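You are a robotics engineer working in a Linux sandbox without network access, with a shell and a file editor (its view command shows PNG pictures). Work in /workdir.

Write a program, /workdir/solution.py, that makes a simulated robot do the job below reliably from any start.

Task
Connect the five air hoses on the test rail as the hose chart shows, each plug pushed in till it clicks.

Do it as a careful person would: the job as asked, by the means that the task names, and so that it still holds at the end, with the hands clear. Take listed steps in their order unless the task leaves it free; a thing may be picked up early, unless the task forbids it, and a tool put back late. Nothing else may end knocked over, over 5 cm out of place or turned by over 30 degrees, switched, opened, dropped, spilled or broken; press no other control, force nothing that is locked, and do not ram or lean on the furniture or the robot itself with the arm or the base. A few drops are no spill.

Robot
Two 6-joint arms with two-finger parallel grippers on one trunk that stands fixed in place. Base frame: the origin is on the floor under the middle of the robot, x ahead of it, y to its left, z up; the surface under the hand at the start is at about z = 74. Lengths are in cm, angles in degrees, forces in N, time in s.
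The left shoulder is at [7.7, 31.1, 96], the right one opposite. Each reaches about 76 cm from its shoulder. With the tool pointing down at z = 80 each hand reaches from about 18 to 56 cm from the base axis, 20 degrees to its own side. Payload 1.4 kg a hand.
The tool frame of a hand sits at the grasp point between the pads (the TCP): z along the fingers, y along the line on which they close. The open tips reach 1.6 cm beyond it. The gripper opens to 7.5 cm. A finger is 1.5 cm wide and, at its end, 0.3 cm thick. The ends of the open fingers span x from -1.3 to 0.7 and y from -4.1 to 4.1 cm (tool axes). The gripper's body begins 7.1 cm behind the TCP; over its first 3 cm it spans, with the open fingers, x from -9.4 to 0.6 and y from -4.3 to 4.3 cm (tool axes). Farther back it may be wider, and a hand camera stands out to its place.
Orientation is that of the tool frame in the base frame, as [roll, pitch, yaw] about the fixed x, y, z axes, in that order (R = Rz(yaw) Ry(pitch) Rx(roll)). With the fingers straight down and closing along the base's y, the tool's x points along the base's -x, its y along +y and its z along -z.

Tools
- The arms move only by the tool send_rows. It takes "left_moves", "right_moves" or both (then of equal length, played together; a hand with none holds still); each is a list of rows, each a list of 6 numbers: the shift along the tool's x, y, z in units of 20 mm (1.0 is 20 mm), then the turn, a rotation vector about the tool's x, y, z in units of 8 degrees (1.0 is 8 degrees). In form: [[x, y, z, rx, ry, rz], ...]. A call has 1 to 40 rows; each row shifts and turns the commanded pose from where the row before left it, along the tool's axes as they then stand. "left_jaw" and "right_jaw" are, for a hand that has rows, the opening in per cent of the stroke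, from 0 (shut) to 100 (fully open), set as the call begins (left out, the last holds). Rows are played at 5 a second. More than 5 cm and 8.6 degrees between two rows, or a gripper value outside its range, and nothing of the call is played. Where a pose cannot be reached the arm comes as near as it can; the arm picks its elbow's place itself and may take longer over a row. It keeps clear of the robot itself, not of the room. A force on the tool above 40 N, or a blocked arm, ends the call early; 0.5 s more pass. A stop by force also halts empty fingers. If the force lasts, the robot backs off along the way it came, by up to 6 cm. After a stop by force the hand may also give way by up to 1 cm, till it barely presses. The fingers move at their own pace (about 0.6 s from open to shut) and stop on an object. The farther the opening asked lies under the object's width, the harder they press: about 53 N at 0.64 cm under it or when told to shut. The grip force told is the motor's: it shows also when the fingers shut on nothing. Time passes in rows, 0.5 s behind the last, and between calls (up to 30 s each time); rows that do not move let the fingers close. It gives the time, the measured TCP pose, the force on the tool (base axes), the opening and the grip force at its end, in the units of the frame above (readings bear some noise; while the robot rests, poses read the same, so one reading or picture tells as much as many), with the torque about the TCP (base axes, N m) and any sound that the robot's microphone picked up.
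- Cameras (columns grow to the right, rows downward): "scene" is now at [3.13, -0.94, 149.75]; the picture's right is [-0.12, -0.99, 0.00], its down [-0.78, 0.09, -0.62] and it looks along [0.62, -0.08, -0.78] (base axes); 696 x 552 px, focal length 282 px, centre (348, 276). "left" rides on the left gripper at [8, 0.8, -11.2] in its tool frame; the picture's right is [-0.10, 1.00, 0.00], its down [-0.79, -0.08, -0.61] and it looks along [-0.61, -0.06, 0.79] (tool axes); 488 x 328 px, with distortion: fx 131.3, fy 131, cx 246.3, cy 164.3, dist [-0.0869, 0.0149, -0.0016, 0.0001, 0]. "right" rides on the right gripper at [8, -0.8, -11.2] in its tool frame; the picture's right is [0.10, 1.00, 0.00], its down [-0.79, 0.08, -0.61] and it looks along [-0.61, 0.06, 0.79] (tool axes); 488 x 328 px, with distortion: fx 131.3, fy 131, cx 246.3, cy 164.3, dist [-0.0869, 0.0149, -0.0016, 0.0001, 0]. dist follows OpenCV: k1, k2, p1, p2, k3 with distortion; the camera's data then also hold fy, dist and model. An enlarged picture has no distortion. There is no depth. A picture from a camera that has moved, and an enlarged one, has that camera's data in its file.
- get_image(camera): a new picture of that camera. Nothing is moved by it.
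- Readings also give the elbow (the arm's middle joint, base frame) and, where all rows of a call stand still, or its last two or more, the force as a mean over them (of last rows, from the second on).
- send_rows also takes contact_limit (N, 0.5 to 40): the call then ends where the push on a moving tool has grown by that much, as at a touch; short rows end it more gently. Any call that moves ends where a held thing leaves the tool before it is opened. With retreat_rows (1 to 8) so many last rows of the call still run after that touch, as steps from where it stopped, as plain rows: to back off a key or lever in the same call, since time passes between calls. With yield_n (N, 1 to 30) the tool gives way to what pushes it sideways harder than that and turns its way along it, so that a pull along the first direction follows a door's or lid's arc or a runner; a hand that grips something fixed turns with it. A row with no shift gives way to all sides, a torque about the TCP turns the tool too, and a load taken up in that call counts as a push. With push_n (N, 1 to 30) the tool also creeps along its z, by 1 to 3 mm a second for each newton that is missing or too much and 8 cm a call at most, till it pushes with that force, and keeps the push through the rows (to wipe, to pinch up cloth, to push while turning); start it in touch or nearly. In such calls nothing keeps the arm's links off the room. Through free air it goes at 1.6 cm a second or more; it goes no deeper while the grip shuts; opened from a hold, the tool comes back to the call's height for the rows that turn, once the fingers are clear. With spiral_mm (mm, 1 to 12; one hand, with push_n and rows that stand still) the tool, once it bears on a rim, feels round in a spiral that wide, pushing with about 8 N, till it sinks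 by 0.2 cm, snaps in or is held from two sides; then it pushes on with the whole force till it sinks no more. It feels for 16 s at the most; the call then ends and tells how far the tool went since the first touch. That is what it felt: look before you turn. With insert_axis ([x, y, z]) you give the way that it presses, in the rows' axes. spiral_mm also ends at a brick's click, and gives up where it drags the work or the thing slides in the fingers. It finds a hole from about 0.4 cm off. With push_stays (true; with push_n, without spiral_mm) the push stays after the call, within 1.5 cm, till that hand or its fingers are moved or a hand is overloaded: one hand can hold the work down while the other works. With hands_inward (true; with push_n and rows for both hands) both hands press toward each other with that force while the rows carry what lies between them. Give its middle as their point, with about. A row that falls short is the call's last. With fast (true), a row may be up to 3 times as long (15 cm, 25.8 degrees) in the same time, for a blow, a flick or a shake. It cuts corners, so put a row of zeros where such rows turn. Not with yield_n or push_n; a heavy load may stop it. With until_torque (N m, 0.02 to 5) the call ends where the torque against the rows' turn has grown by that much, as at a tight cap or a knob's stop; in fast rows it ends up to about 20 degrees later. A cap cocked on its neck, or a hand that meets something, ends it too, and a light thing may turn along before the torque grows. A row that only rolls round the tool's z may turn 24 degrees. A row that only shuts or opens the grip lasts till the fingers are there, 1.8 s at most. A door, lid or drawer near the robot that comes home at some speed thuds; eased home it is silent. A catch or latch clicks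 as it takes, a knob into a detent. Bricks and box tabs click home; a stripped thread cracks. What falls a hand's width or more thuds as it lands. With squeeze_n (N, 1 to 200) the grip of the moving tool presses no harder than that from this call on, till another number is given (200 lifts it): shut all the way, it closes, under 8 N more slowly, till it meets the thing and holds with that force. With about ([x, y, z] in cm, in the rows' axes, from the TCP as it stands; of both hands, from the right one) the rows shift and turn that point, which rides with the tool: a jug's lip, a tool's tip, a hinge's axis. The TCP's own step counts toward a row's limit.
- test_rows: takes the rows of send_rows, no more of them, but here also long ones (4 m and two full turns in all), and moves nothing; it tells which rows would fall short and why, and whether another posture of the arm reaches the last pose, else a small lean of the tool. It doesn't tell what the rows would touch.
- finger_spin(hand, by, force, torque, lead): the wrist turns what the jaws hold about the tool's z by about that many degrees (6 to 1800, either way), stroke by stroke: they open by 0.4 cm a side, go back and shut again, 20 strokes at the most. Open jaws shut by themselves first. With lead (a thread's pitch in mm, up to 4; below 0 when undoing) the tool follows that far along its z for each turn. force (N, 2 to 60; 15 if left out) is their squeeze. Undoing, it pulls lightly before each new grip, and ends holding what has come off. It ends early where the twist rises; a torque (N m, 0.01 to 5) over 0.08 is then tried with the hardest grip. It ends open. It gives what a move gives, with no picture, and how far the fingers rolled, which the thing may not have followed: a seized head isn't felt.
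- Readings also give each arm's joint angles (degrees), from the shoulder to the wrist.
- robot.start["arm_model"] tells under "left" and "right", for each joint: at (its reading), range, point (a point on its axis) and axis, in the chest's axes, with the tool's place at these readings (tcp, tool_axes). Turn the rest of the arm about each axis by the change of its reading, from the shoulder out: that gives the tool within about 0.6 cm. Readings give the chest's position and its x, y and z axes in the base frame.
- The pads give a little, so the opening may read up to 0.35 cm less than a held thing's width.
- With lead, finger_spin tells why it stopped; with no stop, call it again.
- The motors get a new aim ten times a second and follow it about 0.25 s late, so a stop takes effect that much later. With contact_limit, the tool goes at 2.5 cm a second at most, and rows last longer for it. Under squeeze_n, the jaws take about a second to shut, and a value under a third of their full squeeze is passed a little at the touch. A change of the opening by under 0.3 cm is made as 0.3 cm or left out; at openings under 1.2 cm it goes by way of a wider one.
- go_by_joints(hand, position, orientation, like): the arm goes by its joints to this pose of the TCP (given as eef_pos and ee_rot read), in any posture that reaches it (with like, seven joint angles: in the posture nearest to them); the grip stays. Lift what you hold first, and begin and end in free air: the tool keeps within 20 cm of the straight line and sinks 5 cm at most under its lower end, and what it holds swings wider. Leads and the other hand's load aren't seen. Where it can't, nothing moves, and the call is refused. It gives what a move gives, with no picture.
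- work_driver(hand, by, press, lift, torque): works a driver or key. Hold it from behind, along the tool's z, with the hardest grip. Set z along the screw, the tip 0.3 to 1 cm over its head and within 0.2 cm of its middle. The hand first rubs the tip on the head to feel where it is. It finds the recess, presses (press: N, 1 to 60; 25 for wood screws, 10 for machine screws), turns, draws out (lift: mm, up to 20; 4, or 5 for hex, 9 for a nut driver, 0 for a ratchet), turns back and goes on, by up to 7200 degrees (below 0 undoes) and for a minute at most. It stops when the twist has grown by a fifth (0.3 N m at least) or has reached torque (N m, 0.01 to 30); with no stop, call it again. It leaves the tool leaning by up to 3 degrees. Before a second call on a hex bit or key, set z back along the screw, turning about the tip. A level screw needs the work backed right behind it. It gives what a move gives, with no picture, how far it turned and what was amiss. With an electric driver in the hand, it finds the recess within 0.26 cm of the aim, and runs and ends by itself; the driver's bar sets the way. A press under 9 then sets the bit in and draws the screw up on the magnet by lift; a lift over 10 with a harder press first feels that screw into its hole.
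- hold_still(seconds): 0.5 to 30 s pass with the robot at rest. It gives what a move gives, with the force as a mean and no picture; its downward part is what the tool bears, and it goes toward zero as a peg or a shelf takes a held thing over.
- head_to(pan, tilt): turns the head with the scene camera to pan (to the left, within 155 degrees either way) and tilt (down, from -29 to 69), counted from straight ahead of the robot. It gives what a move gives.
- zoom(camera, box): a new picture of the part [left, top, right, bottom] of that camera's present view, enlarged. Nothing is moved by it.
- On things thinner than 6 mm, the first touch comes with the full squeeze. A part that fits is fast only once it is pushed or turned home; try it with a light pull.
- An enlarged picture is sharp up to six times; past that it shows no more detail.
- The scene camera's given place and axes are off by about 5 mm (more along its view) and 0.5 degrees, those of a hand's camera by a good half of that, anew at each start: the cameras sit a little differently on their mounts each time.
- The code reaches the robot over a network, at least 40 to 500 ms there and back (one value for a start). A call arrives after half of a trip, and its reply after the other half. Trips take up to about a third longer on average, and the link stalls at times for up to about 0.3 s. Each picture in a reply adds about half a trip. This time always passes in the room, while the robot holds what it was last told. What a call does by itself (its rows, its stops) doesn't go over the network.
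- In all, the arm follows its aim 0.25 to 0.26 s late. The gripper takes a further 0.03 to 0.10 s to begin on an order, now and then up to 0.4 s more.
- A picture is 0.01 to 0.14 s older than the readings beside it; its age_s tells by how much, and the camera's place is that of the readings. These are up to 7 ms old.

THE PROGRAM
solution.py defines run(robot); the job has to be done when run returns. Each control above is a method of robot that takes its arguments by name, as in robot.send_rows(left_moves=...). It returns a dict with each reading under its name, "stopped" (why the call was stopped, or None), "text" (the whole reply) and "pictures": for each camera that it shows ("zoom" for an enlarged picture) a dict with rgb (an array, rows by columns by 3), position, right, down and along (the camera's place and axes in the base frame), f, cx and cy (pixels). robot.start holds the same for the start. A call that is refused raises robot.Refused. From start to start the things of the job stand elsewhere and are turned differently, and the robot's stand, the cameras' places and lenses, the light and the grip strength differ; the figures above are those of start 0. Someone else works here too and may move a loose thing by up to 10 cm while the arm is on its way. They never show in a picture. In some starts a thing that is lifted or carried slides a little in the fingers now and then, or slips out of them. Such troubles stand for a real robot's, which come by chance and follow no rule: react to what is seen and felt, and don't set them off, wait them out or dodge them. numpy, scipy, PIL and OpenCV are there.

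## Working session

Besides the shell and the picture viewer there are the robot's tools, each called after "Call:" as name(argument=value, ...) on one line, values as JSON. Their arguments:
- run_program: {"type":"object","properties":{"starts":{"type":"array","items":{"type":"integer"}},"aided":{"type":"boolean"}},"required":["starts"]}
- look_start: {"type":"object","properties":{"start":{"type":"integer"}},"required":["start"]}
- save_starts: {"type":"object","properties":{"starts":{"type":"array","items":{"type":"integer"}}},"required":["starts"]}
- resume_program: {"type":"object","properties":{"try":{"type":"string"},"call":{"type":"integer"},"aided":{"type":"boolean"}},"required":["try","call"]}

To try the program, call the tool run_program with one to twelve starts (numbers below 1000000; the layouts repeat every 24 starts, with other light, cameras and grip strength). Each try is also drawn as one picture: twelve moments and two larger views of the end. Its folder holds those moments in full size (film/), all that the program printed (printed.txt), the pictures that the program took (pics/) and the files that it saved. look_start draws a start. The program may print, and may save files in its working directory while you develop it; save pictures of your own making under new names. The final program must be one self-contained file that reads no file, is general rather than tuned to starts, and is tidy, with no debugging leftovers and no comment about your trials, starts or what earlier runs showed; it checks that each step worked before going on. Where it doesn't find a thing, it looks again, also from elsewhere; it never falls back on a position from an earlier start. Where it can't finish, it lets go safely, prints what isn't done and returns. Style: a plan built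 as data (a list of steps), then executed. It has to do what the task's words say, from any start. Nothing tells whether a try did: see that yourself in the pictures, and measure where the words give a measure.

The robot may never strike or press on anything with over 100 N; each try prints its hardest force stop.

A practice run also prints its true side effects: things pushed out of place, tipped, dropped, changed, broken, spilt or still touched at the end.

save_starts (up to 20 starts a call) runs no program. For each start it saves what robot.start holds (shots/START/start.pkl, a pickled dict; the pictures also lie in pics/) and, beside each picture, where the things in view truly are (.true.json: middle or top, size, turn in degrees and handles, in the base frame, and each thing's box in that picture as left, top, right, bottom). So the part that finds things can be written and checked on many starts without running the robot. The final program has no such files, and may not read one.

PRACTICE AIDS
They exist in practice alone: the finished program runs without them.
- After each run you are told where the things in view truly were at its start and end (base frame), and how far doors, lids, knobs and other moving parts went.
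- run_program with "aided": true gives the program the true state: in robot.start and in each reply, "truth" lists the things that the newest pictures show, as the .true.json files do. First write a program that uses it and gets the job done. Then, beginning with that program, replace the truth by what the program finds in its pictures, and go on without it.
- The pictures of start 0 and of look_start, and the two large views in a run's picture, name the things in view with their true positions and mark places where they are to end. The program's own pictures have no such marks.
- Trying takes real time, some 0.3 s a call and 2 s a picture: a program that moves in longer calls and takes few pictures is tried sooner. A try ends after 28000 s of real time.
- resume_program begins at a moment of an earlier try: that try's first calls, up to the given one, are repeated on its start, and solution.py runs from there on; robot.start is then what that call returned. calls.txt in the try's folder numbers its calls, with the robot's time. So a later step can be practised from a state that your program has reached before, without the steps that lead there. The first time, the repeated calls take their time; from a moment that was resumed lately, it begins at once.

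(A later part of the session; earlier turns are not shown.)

View /workdir/pics/a.png

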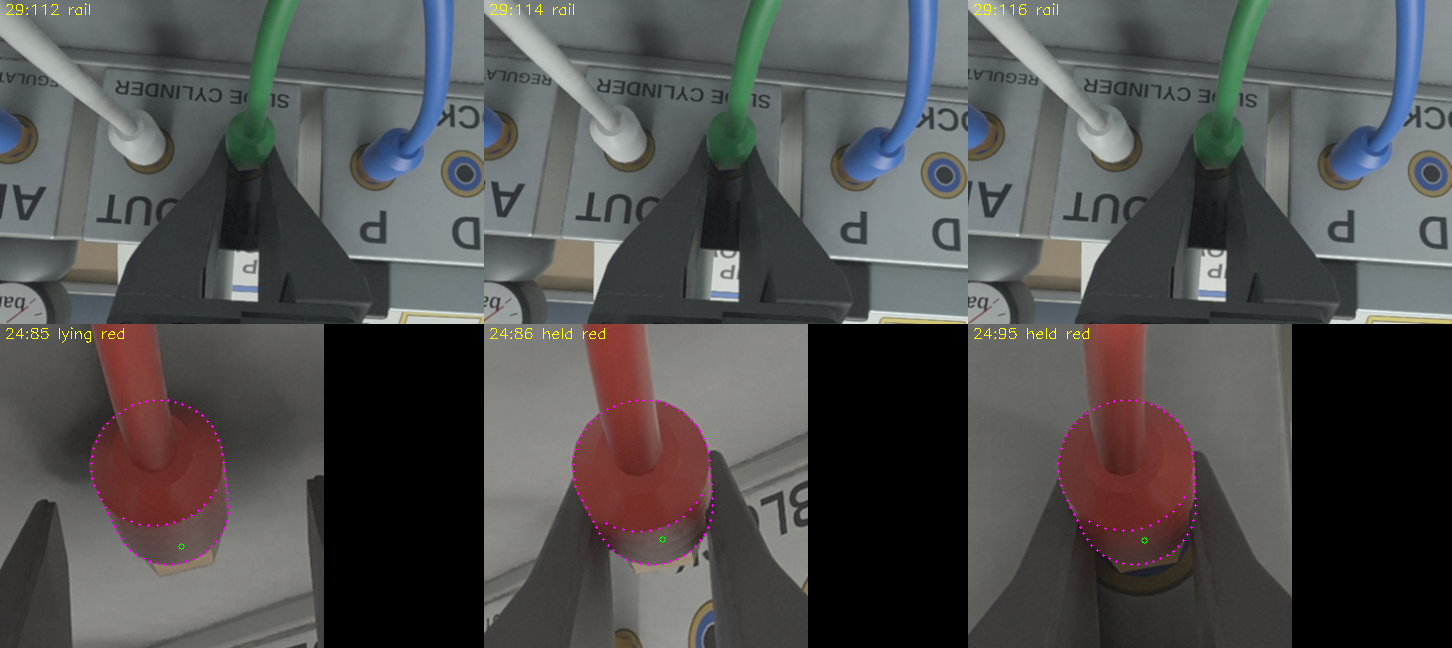

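```bash
cd /workdir; cat > dev/t_ins.py <<'E'
import re,sys,glob
for f in sorted(sum([glob.glob(f'/workdir/runs/{a}*/printed.txt') for a in sys.argv[1:]],[])):
    cur=None; print(f.split('/')[-2])
    def flush():
        if cur and cur['tips']: print('  ',cur['what'],cur['s'][:2],'y',cur['y'],' '.join(cur['tips'][:14]))
    for l in open(f):
        if 'TAKE' in l: flush(); cur=dict(what=' '.join(l.split()[2:4]),s=[],tips=[],y='')
        m=re.search(r' s(-?[\d.]+) a(-?[\d.]+) t(\d+)',l)
        if m and cur: cur['s'].append('/'.join(m.groups()))
        m=re.search(r' tip \[(.*?)\]',l)
        if m and cur:
            cur['tips'].append(m.group(1).split()[1]); k=re.search(r'\| \[[\d.]+, (-?[\d.]+)',l); cur['y']=k.group(1) if k else ''
        if 'snap' in l and cur: cur['tips'].append('SNAP')
    flush()
E
python dev/t_ins.py 030 | sed "s/'//g"
```

```text
030_start24
   blue right [1.19/1.07/41, 1.08/1.07/41] y -21.4 1.85 0.93 0.68 0.57 1.39 0.81 0.51 0.58 1.59 0.62 0.49 1.42 0.89 -0.35
   blue right [0.39/1.24/39, 0.52/1.19/39] y -5.5 1.92 0.84 -0.6 SNAP
   red left [0.69/1.20/41, 0.56/1.22/41] y 21.3 2.44 0.76 0.81 0.61 -0.25 1.46 0.8 0.52 0.5 0.79 -0.3 SNAP
   red left [1.37/1.16/42, 1.37/1.20/42] y 11.5 1.65 0.54 0.69 -0.26 -1.04 -1.03 -1.02 1.53 0.6 -0.61 -1.01 -0.99 -0.98 1.89
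   white right [0.22/1.07/43, -0.31/2.18/54] y -15.7 1.4
030_start25
   blue right [1.30/0.98/40, 1.36/0.99/40] y -21.3 1.7 0.69 -0.32 SNAP
   blue right [0.83/1.14/39, 0.90/1.04/40] y -5.5 1.77 0.42 0.87 -0.38 SNAP
   red left [0.52/0.72/39, 0.81/0.67/40] y 21.3 1.67 0.73 -0.33 SNAP
   red left [0.54/0.18/51, 0.43/0.13/51] y 11.2 1.41 0.62 -0.65 SNAP
   white right [0.85/0.51/48, 1.99/-1.27/52] y -15.6 2.84
   green right [0.51/1.07/39, 0.54/1.04/39] y -11.3 1.83 0.75 0.65 -0.55 SNAP
   green right [0.30/1.19/39, 0.47/1.07/39] y 2.9 1.92 0.79 0.64 0.77 0.83 -0.66 SNAP
   yellow left [0.55/0.63/39, 0.68/0.59/40] y 17.1 1.95 0.56 0.03 1.71 0.63 0.71 0.1 1.33 0.82 -0.39 SNAP
   yellow left [0.33/0.81/39, 0.41/0.75/40] y 7.1 1.69 0.73 -0.58 SNAP
030_start29
   blue right [0.64/0.94/40, 0.67/0.95/40] y -21.3 1.89 0.85 -0.37 -1.05 -1.07 SNAP
   blue right [0.51/1.06/40, 0.65/1.02/40] y -5.5 2.01 0.69 0.69 -0.47 SNAP
   red left [0.63/0.75/40, 0.72/0.71/40] y 21.3 1.83 0.84 0.74 -0.46 SNAP
   red left [0.75/0.84/40, 0.83/0.80/40] y 11.3 1.84 0.65 0.64 0.7 0.71 -0.51 SNAP
   white right [0.62/0.99/40, 0.68/0.95/40] y -15.5 1.83 0.63 -0.5 SNAP
   white left [0.90/0.29/42, 1.53/0.57/39] y -1.4 2.47
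   green right [1.29/0.95/43, 1.29/0.91/43] y -11.3 1.75 0.82 -0.36 -0.34 -0.34 -0.35 1.42 0.42 0.69 0.61 -0.42 -0.36 -0.37 -0.33
   yellow left [0.34/0.73/43, 1.18/0.54/40] y 17.1 2.65 0.33 -0.53 SNAP
   yellow left [0.66/0.98/55, 0.82/1.02/56] y 7.1 1.48
   yellow left [0.86/0.54/53, 0.94/0.50/53] y 7.4 1.74 0.78 -0.07 1.61 0.72 -0.03 1.54
030_start3
   blue right [0.62/0.90/39, 0.73/0.83/39] y -21.3 1.94 0.48 -0.46 SNAP
   blue right [0.47/1.00/38, 0.72/0.90/38] y -5.5 1.96 0.52 0.63 -0.32 SNAP
   red left [0.62/0.86/40, 0.50/0.88/40] y 21.3 1.95 0.64 -0.35 SNAP
   red left [0.64/1.00/41, 0.63/1.00/41] y 11.3 1.73 0.5 0.78 0.74 -0.39 SNAP
   white right [0.50/0.45/52, 0.59/0.51/49] y -15.3 2.07 0.53 1.41 0.81 0.09 1.42 0.54 1.05 0.46 0.19 -0.7 SNAP
   green right [0.92/0.96/39, 1.04/0.84/39] y -11.3 1.79 0.76 -0.35 SNAP
   green right [0.66/1.03/39, 0.87/0.92/39] y 2.9 2.02 0.51 -0.39 SNAP
```

```bash
cd /workdir; wc -l dev/*.py
```

```text
    24 dev/an1.py
    26 dev/an2.py
    20 dev/an3.py
    14 dev/an4.py
    48 dev/an5.py
   149 dev/arm.py
   100 dev/base.py
     6 dev/data.py
    97 dev/dbg.py
    24 dev/exp1.py
    64 dev/exp10.py
    26 dev/exp11.py
    19 dev/exp12.py
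    35 dev/exp2.py
    15 dev/exp20.py
    11 dev/exp21.py
    22 dev/exp3.py
    20 dev/exp4.py
    21 dev/exp5.py
    23 dev/exp6.py
    31 dev/exp7.py
    40 dev/exp8.py
    10 dev/exp9.py
   133 dev/geo.py
   137 dev/hand.py
   223 dev/job.py
   166 dev/layout.py
    17 dev/main.py
   129 dev/plan.py
   182 dev/plug.py
   106 dev/plug_old.py
   129 dev/plug_v2.py
   195 dev/rail.py
    39 dev/show.py
    15 dev/t_029.py
    17 dev/t_aim.py
    13 dev/t_ch.py
    24 dev/t_col.py
     8 dev/t_crop.py
    14 dev/t_ins.py
    21 dev/t_lay.py
    10 dev/t_m.py
    19 dev/t_none.py
    17 dev/t_p2.py
    17 dev/t_pitch.py
    25 dev/t_plan.py
    31 dev/t_plug.py
    15 dev/t_rail.py
    14 dev/t_shape.py
    13 dev/t_v.py
  2574 total
```

```bash
cd /workdir/dev; cat geo.py arm.py hand.py
```

```text
import re
from collections import namedtuple
from contextlib import suppress
from itertools import product

import numpy as np
import cv2
from scipy.optimize import least_squares
from scipy.spatial.transform import Rotation

UP = np.array([0.0, 0.0, 1.0])


def unit(v):
    v = np.asarray(v, float)
    return v / np.linalg.norm(v, axis=-1, keepdims=True)


def turn(vector):
    """Rotation matrix of a rotation vector (radians)."""
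    return cv2.Rodrigues(np.asarray(vector, float))[0]


def turn_of(matrix):
    """Rotation vector (radians) of a rotation matrix."""
    sine = 0.5 * np.array([matrix[2, 1] - matrix[1, 2], matrix[0, 2] - matrix[2, 0], matrix[1, 0] - matrix[0, 1]])
    size = np.linalg.norm(sine) + 1e-12
    return sine / size * np.arctan2(size, 0.5 * (np.trace(matrix) - 1.0))


def frame(rotation, position):
    pose = np.eye(4)
    pose[:3, :3], pose[:3, 3] = rotation, position
    return pose


def inverse(pose):
    return frame(pose[:3, :3].T, -pose[:3, :3].T @ pose[:3, 3])


def apply(pose, points):
    return np.asarray(points, float) @ pose[:3, :3].T + pose[:3, 3]


def shifted(pose, shift):
    return frame(pose[:3, :3], pose[:3, 3] + shift)


def difference(goal, pose):
    """The shift and the turn (base axes) that take a pose to the goal."""
    return np.r_[goal[:3, 3] - pose[:3, 3], turn_of(goal[:3, :3] @ pose[:3, :3].T)]


def squared_up(matrix):
    u, _, v = np.linalg.svd(np.asarray(matrix, float))
    return u @ v


def wrap(degrees):
    return (degrees + 180.0) % 360.0 - 180.0


def level(heading):
    """Level unit vector with this heading (degrees)."""
    return np.array([np.cos(np.radians(heading)), np.sin(np.radians(heading)), 0.0])


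def heading_of(vector):
    return float(np.degrees(np.arctan2(vector[1], vector[0])))


def axes_along(direction):
    """Axes with x along the direction and y level."""
    x = unit(direction)
    y = unit(np.cross(UP, x))
    return np.column_stack([x, y, np.cross(x, y)])


def tool_axes(heading, tilt, roll=0.0):
    """Fingers down, leaning by tilt towards the heading, then rolled about the heading."""
    ahead = level(heading)
    y = np.cross(UP, ahead)
    z = np.sin(np.radians(tilt)) * ahead - np.cos(np.radians(tilt)) * UP
    return turn(ahead * np.radians(roll)) @ np.column_stack([np.cross(y, z), y, z])


class View:
    """A picture without distortion, with its camera's pose."""

    def __init__(self, picture):
        self.rgb = np.asarray(picture["rgb"], np.float32)
        self.pose = frame(squared_up(np.column_stack([picture["right"], picture["down"], picture["along"]])),
                          picture["position"])
        self.f = float(picture["f"])
        self.centre = np.array([picture["cx"], picture["cy"]], float)
        self.size = np.array(self.rgb.shape[1::-1])

    def project(self, points, pose=None):
        local = apply(inverse(self.pose if pose is None else pose), points)
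        return self.centre - 0.5 + self.f * local[..., :2] / np.maximum(local[..., 2:], 0.1)

    def ray(self, pixels):
        xy = (np.asarray(pixels, float) + 0.5 - self.centre) / self.f
        return np.concatenate([xy, np.ones(xy.shape[:-1] + (1,))], -1) @ self.pose[:3, :3].T

    def at_height(self, pixels, z):
        ray = self.ray(pixels)
        return self.pose[:3, 3] + ray * (z - self.pose[2, 3]) / np.minimum(ray[..., 2:], -1e-3)

    def inside(self, pixels, margin=1):
        return np.all((pixels >= margin) & (pixels <= self.size - 1 - margin), axis=-1)

    def scale_at(self, point):
        """Pixels per cm at a point."""
        return self.f / max(apply(inverse(self.pose), point)[2], 1.0)


def sample(image, pixels):
    """Bilinear samples of an image at an array of pixel places with two leading axes."""
    pixels = np.asarray(pixels, np.float32)
    return cv2.remap(image, pixels[..., 0], pixels[..., 1], cv2.INTER_LINEAR, borderMode=cv2.BORDER_REPLICATE)


def peak_of(scores):
    """Best score of a map and its place (column, row) to a fraction of a cell."""
    row, col = np.unravel_index(np.argmax(scores), scores.shape)
    place = np.array([col, row], float)
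    for axis, (line, at) in enumerate(((scores[row], col), (scores[:, col], row))):
        if 0 < at < len(line) - 1:
            bend = line[at - 1] - 2 * line[at] + line[at + 1]
            place[axis] += 0.5 * (line[at - 1] - line[at + 1]) / min(bend, -1e-9)
    return float(scores[row, col]), place



STIFFNESS = np.array([80.0, 80.0, 80.0, 12.0, 12.0, 12.0])
STICTION = np.radians([0.4, 0.65, 0.55, 0.45, 0.5, 0.45]) * [1, 1, -1, 1, 1, 1]
STILL = [0.0] * 6


class Trouble(Exception):
    """Something did not work as it should."""


class Stopped(Trouble):
    """A move ended early."""


class Link:
    """The connection to the robot, with its latest readings and the number of clicks it has heard."""

    def __init__(self, robot):
        self.robot, self.reply, self.clicks = robot, robot.start, 0

    def call(self, name, **arguments):
        try:
            self.reply = getattr(self.robot, name)(**arguments)
        except self.robot.Refused as refusal:
            raise Trouble(f"the robot refused: {refusal}") from refusal
        self.clicks += bool(re.search("heard:.*(snap|click)", self.reply["text"]))
        return self.reply

    def picture(self, camera):
        return View(self.robot.get_image(camera=camera)["pictures"][camera])

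    def zoom(self, camera, box):
        return View(self.robot.zoom(camera=camera, box=[int(round(edge)) for edge in box])["pictures"]["zoom"])


class Arm:
    """One arm. It tracks its command, and learns how far its readings are from where it truly is."""

    def __init__(self, link, name):
        self.link, self.name = link, name
        self.side = 1.0 if name == "left" else -1.0
        start = link.robot.start
        model = start["arm_model"][name]
        chest = frame(np.transpose(start["chest axes"]), start["chest position"])
        self.real = np.linalg.norm(model["axis"], axis=1) > 0.5
        self.home = np.radians(model["at"])[self.real]
        self.limits = np.radians(np.array(model["range"]) + [2.0, -2.0])[self.real].T
        self.pivots = apply(chest, np.array(model["point"])[self.real])
        self.axes = unit(np.array(model["axis"])[self.real]) @ chest[:3, :3].T
        self.tool = chest @ frame(squared_up(np.transpose(model["tool_axes"])), model["tcp"])
        self.aim = self.reading
        self.bias, self.sag = np.zeros(9), np.zeros(6)
        self.doubt = np.diag(np.r_[np.radians([0.7, 0.9, 0.9, 2.0, 2.0, 2.0]), 0.4, 0.6, 0.6] ** 2)

    def read(self, key):
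        return self.link.reply[f"{self.name}_{key}"]

    @property
    def reading(self):
        return frame(Rotation.from_euler("xyz", self.read("ee_rot"), degrees=True).as_matrix(), self.read("eef_pos"))

    @property
    def joints(self):
        return self.solve(self.reading, np.radians(self.read("joint angles"))[self.real])[0]

    def chain(self, joints):
        """The tool's pose, the joints' places and the Jacobian at these joint angles."""
        rotation, shift = np.eye(3), np.zeros(3)
        pivots, axes = np.empty((6, 3)), np.empty((6, 3))
        for i, angle in enumerate(joints - self.home):
            pivots[i], axes[i] = rotation @ self.pivots[i] + shift, rotation @ self.axes[i]
            rotation = rotation @ turn(self.axes[i] * angle)
            shift = pivots[i] - rotation @ self.pivots[i]
        pose = frame(rotation, shift) @ self.tool
        return pose, pivots, np.vstack([np.cross(axes, pose[:3, 3] - pivots).T, axes.T])

    def solve(self, pose, joints=None):
        """Joint angles for a pose of the tool, and by how much (cm) they miss it."""
        joints = self.home if joints is None else joints
        weights = np.array([1.0, 1.0, 1.0, 20.0, 20.0, 20.0])
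        for _ in range(30):
            now, _, jacobian = self.chain(joints)
            miss, jacobian = weights * difference(pose, now), weights[:, None] * jacobian
            step = np.linalg.solve(jacobian.T @ jacobian + np.eye(6), jacobian.T @ miss)
            moved = np.clip(joints + step * min(1.0, 0.5 / (np.abs(step).max() + 1e-9)), *self.limits)
            if np.abs(moved - joints).max() < 2e-5:
                break
            joints = moved
        return joints, float(np.linalg.norm(miss))

    def true_pose(self, joints=None):
        joints = self.joints if joints is None else joints
        return shifted(self.chain(joints + self.bias[:6])[0], self.bias[6:])

    def joints_for(self, pose, seed=None):
        """The joint readings at which the tool truly has this pose, and the miss."""
        seed = self.joints if seed is None else seed
        joints, miss = self.solve(shifted(pose, -self.bias[6:]), seed + self.bias[:6])
        return joints - self.bias[:6], miss

    def learn(self, pose):
        """Takes in that the tool truly has this pose now."""
        joints = self.joints
        self.doubt += np.diag(np.r_[np.full(6, np.radians(0.15)), np.full(3, 0.1)] ** 2)
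        slopes = np.hstack([self.chain(joints + self.bias[:6])[2], np.eye(6, 3)])
        noise = np.diag([0.02, 0.02, 0.02, 0.002, 0.002, 0.002]) ** 2
        gain = self.doubt @ slopes.T @ np.linalg.inv(slopes @ self.doubt @ slopes.T + noise)
        for _ in range(2):
            self.bias += gain @ difference(pose, self.true_pose(joints))
        self.doubt -= gain @ slopes @ self.doubt

    def play(self, aims, pace=2.5, jaw=None, rest=0, **options):
        """Commands the tool through these poses, by pace (cm) a row at most."""
        rows = []
        for aim in aims:
            step = difference(aim, self.aim)
            spin = self.aim[:3, :3].T @ step[3:]
            count = int(max(np.linalg.norm(step[:3]) / pace, np.degrees(np.linalg.norm(spin)) / min(3 * pace, 8.0))) + 1
            for i in range(count):
                axes = self.aim[:3, :3] @ turn(spin * i / count)
                rows.append((np.r_[axes.T @ step[:3] / 2.0, np.degrees(spin) / 8.0] / count).tolist())
            self.aim = aim
        rows += [STILL] * rest
        if jaw is not None:
            options[self.name + "_jaw"] = jaw
        for first in range(0, len(rows), 40):
            reply = self.link.call("send_rows", **{self.name + "_moves": rows[first:first + 40]}, **options)
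            if reply["stopped"]:
                self.aim = self.reading
                raise Stopped(f"the {self.name} arm stopped: {reply['stopped']}")

    def play_joints(self, path, **options):
        self.play([self.chain(joints + self.sag)[0] for joints in path], **options)

    def path_through(self, *poses):
        """The joint angles for a row of true poses of the tool."""
        path = [self.joints]
        for pose in poses:
            path.append(self.joints_for(pose, path[-1])[0])
        return path[1:]

    def move(self, *poses, **options):
        self.play_joints(self.path_through(*poses), **options)

    @staticmethod
    def shaken(joints):
        """A dying shake about these angles, which leaves no joint stuck short of its command."""
        return [joints + STICTION * size * (-1) ** i for i, size in enumerate(np.linspace(2.0, 0.7, 8)) for _ in range(3)] + [joints]


GRIP_TILT = 40.0
NEUTRAL = np.radians([0.0, 30.0, 100.0, 30.0, 90.0, 0.0])
GRIP_ALONG, GRIP_ABOVE = 0.7, 0.75
PLUG_WIDTH, HOSE_WIDTH = (1.3, 1.8), (0.2, 1.8)
STROKE = 7.5
FINGERTIP = np.array([0.5, 0.0, 1.6])
FINGER_EDGE = np.array([[-0.45, 0.0, 1.6], [-3.55, 0.0, -1.67]])
HAND_BALLS = np.array([[-0.4, 0.0, 0.2, 1.6], [-1.6, 0.0, -2.0, 2.7], [-3.2, 0.0, -4.8, 3.8], [-4.4, 0.0, -9.0, 5.2],
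                       [-4.4, 0.0, -14.0, 4.8], [-4.4, 0.0, -19.0, 4.8], [3.5, 0.0, -11.8, 2.6], [8.7, 0.0, -12.0, 2.9]])


class Hand(Arm):
    """An arm with its gripper, its camera and the plug it holds (in the tool's frame)."""

    def __init__(self, link, name):
        super().__init__(link, name)
        self.camera = link.picture(name)
        self.camera.pose = inverse(self.reading) @ self.camera.pose
        self.held, self.rolls, self.trail = None, None, []
        self.calibrated = False

    def look(self, point, magnification):
        """An enlarged view about a point of the tool's frame, with its camera's pose in that frame."""
        half = self.camera.size / (2.0 * magnification)
        middle = np.clip(self.camera.project(point), half, self.camera.size - half)
        view = self.link.zoom(self.name, np.r_[middle - half, middle + half])
        view.pose = inverse(self.reading) @ view.pose
        return view

    def see_plug(self, colour, guess, reach, doubts):
        """Fits a plug that is given in the base frame. Returns it and the share of its outline that was seen."""
        tool = self.true_pose()
        view = self.look(apply(inverse(tool), guess.middle), 6.0 if reach < 1.0 else 4.5)
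        view.pose = tool @ view.pose
        return fit_plug(view, colour, guess, reach, doubts)

    def see_held(self, colour, reach, swing):
        """Measures how the plug sits in the fingers, where it may have slid by reach (cm) and swung by so many degrees."""
        upright = frame(tool_axes(0.0, GRIP_TILT), np.zeros(3))
        view = self.look(self.held.middle, 6.0)
        view.pose = upright @ view.pose
        plug = self.held.carried(upright)
        for _ in range(3):
            shoulder, seen = fit_plug(view, colour, plug, reach, [0.6 * reach, 0.2, 0.6 * reach, 0.1, 0.1], held=True)
            plug = aim_plug(view, shoulder, swing, self.rolls)
            if np.linalg.norm(plug.axis - shoulder.axis) < np.radians(3.0):
                break
        if seen < 0.4:
            raise Trouble("the plug is not seen in the fingers")
        self.held = plug.carried(inverse(upright))

    def holds_well(self):
        """Whether the plug sits so that it can be pushed home with the fingers clear of the rail."""
        tool = self.pose_with_tip(frame(np.eye(3), [PLUG_LENGTH, 0.0, 0.0]))
        along, _, above = tool[:3, 3]
        tilt = np.degrees(np.arccos(-tool[2, 2]))
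        return apply(tool, FINGER_EDGE)[:, 0].max() < 3.0 and along > -0.3 and above < 1.5 and tilt < GRIP_TILT + 13.0

    def see_rail(self, rail, point, magnification):
        """Corrects what the arm knows of its true pose by the print on the rail. Tells whether it saw the print."""
        tool = self.true_pose()
        view = self.look(apply(inverse(tool), point), magnification)
        found = rail.locate_camera(view, tool @ view.pose, 1.8 if self.calibrated else 2.8)
        if found is not None:
            self.learn(found[0] @ inverse(view.pose))
        return found is not None

    def balls(self, joints):
        """Centres and radii of balls that cover the gripper, the camera and the forearm."""
        pose, pivots, _ = self.chain(joints + self.bias[:6])
        forearm = [pivots[3] + share * (pivots[2] - pivots[3]) for share in (0.0, 0.3, 0.6, 1.0)]
        return np.vstack([apply(pose, HAND_BALLS[:, :3]), forearm]) + self.bias[6:], np.r_[HAND_BALLS[:, 3], [6.0] * 4]

    def reaches(self, pose, seed=NEUTRAL):
        """The joint angles for a true pose, or None where it is beyond the arm or near its limits."""
        joints, miss = self.joints_for(pose, seed)
        spare = np.degrees(np.minimum(joints - self.limits[0], self.limits[1] - joints))
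        return joints if miss < 0.05 and (spare > [2.0, 2.0, 4.0, 2.0, 8.0, 2.0]).all() and joints[2] > np.radians(33.0) else None

    def strain(self, places, heading, tilt=GRIP_TILT):
        """How awkward it is to work at these places with this heading: 0 is easy, 2 is about the limit."""
        wrist = places - (24.0 * np.sin(np.radians(tilt)) - 4.4 * np.cos(np.radians(tilt))) * level(heading) - self.pivots[0]
        twist = wrap(heading - np.degrees(np.arctan2(wrist[..., 1], wrist[..., 0])))
        return ((np.hypot(wrist[..., 0], wrist[..., 1]) - 34.0) / 14.0) ** 2 + (twist / 80.0) ** 2

    def route(self, start, goal):
        count = int(np.degrees(np.abs(goal - start).max()) / 7.0) + 1
        return [start + (goal - start) * (i + 1) / count for i in range(count)]

    def travel(self, joints, **options):
        """Goes far, by turning each joint evenly."""
        self.sag = np.zeros(6)
        self.play_joints(self.route(self.joints, joints), **options)

    def carry(self, path, **options):
        """Carries what the hand holds through these joint angles, and keeps them in mind as the way back."""
        self.trail += path
        self.play_joints(path, **options)

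    def carry_back(self):
        """Goes back the way it has carried, to where it took hold."""
        joints = self.joints
        nearest = int(np.argmin([np.linalg.norm(joints - passed) for passed in self.trail]))
        self.play_joints(self.trail[nearest::-1], pace=2.0)

    def settle(self, pose, share):
        """Comes to rest at a true pose, and makes up for this share of the sag that is left from now on."""
        joints = self.joints_for(pose)[0]
        self.play_joints(self.shaken(joints))
        self.sag += share * np.clip(joints - self.joints, -0.03, 0.03)

    def open_to(self, opening):
        self.play([], jaw=100.0 * opening / STROKE, rest=4)

    def let_go(self, opening):
        self.held, self.trail = None, []
        self.open_to(opening)

    def pose_with_tip(self, goal):
        """The pose of the tool at which the held plug's tip has this pose."""
        side = unit(np.cross(np.cross(self.held.axis, [0.0, 1.0, 0.0]), self.held.axis))
        return goal @ inverse(frame(np.column_stack([self.held.axis, side, np.cross(self.held.axis, side)]), self.held.tip))

    def rock_in(self, pose, direction, force, angle):
        """Pushes the held plug with this force while it rocks about its tip in a dying spiral."""
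        joints = self.joints_for(pose)[0]
        tip = apply(pose, self.held.tip)
        wrench = np.r_[direction, np.cross(tip - pose[:3, 3], direction)]
        lead = self.chain(joints)[2].T @ wrench / 100.0 / STIFFNESS
        path = [joints + share * force * lead for share in (1 / 3, 2 / 3, 1.0)]
        ramp = path[::-1] + [joints]
        for i, size in enumerate(np.radians(np.linspace(angle, 1.0, 24))):
            rock = turn(size * axes_along(direction)[:, 1:] @ [np.cos(i * np.pi / 4), np.sin(i * np.pi / 4)])
            path.append(self.joints_for(frame(rock, tip - rock @ tip) @ pose, joints)[0] + force * lead)
        self.play_joints(path + ramp, pace=4.5)
```

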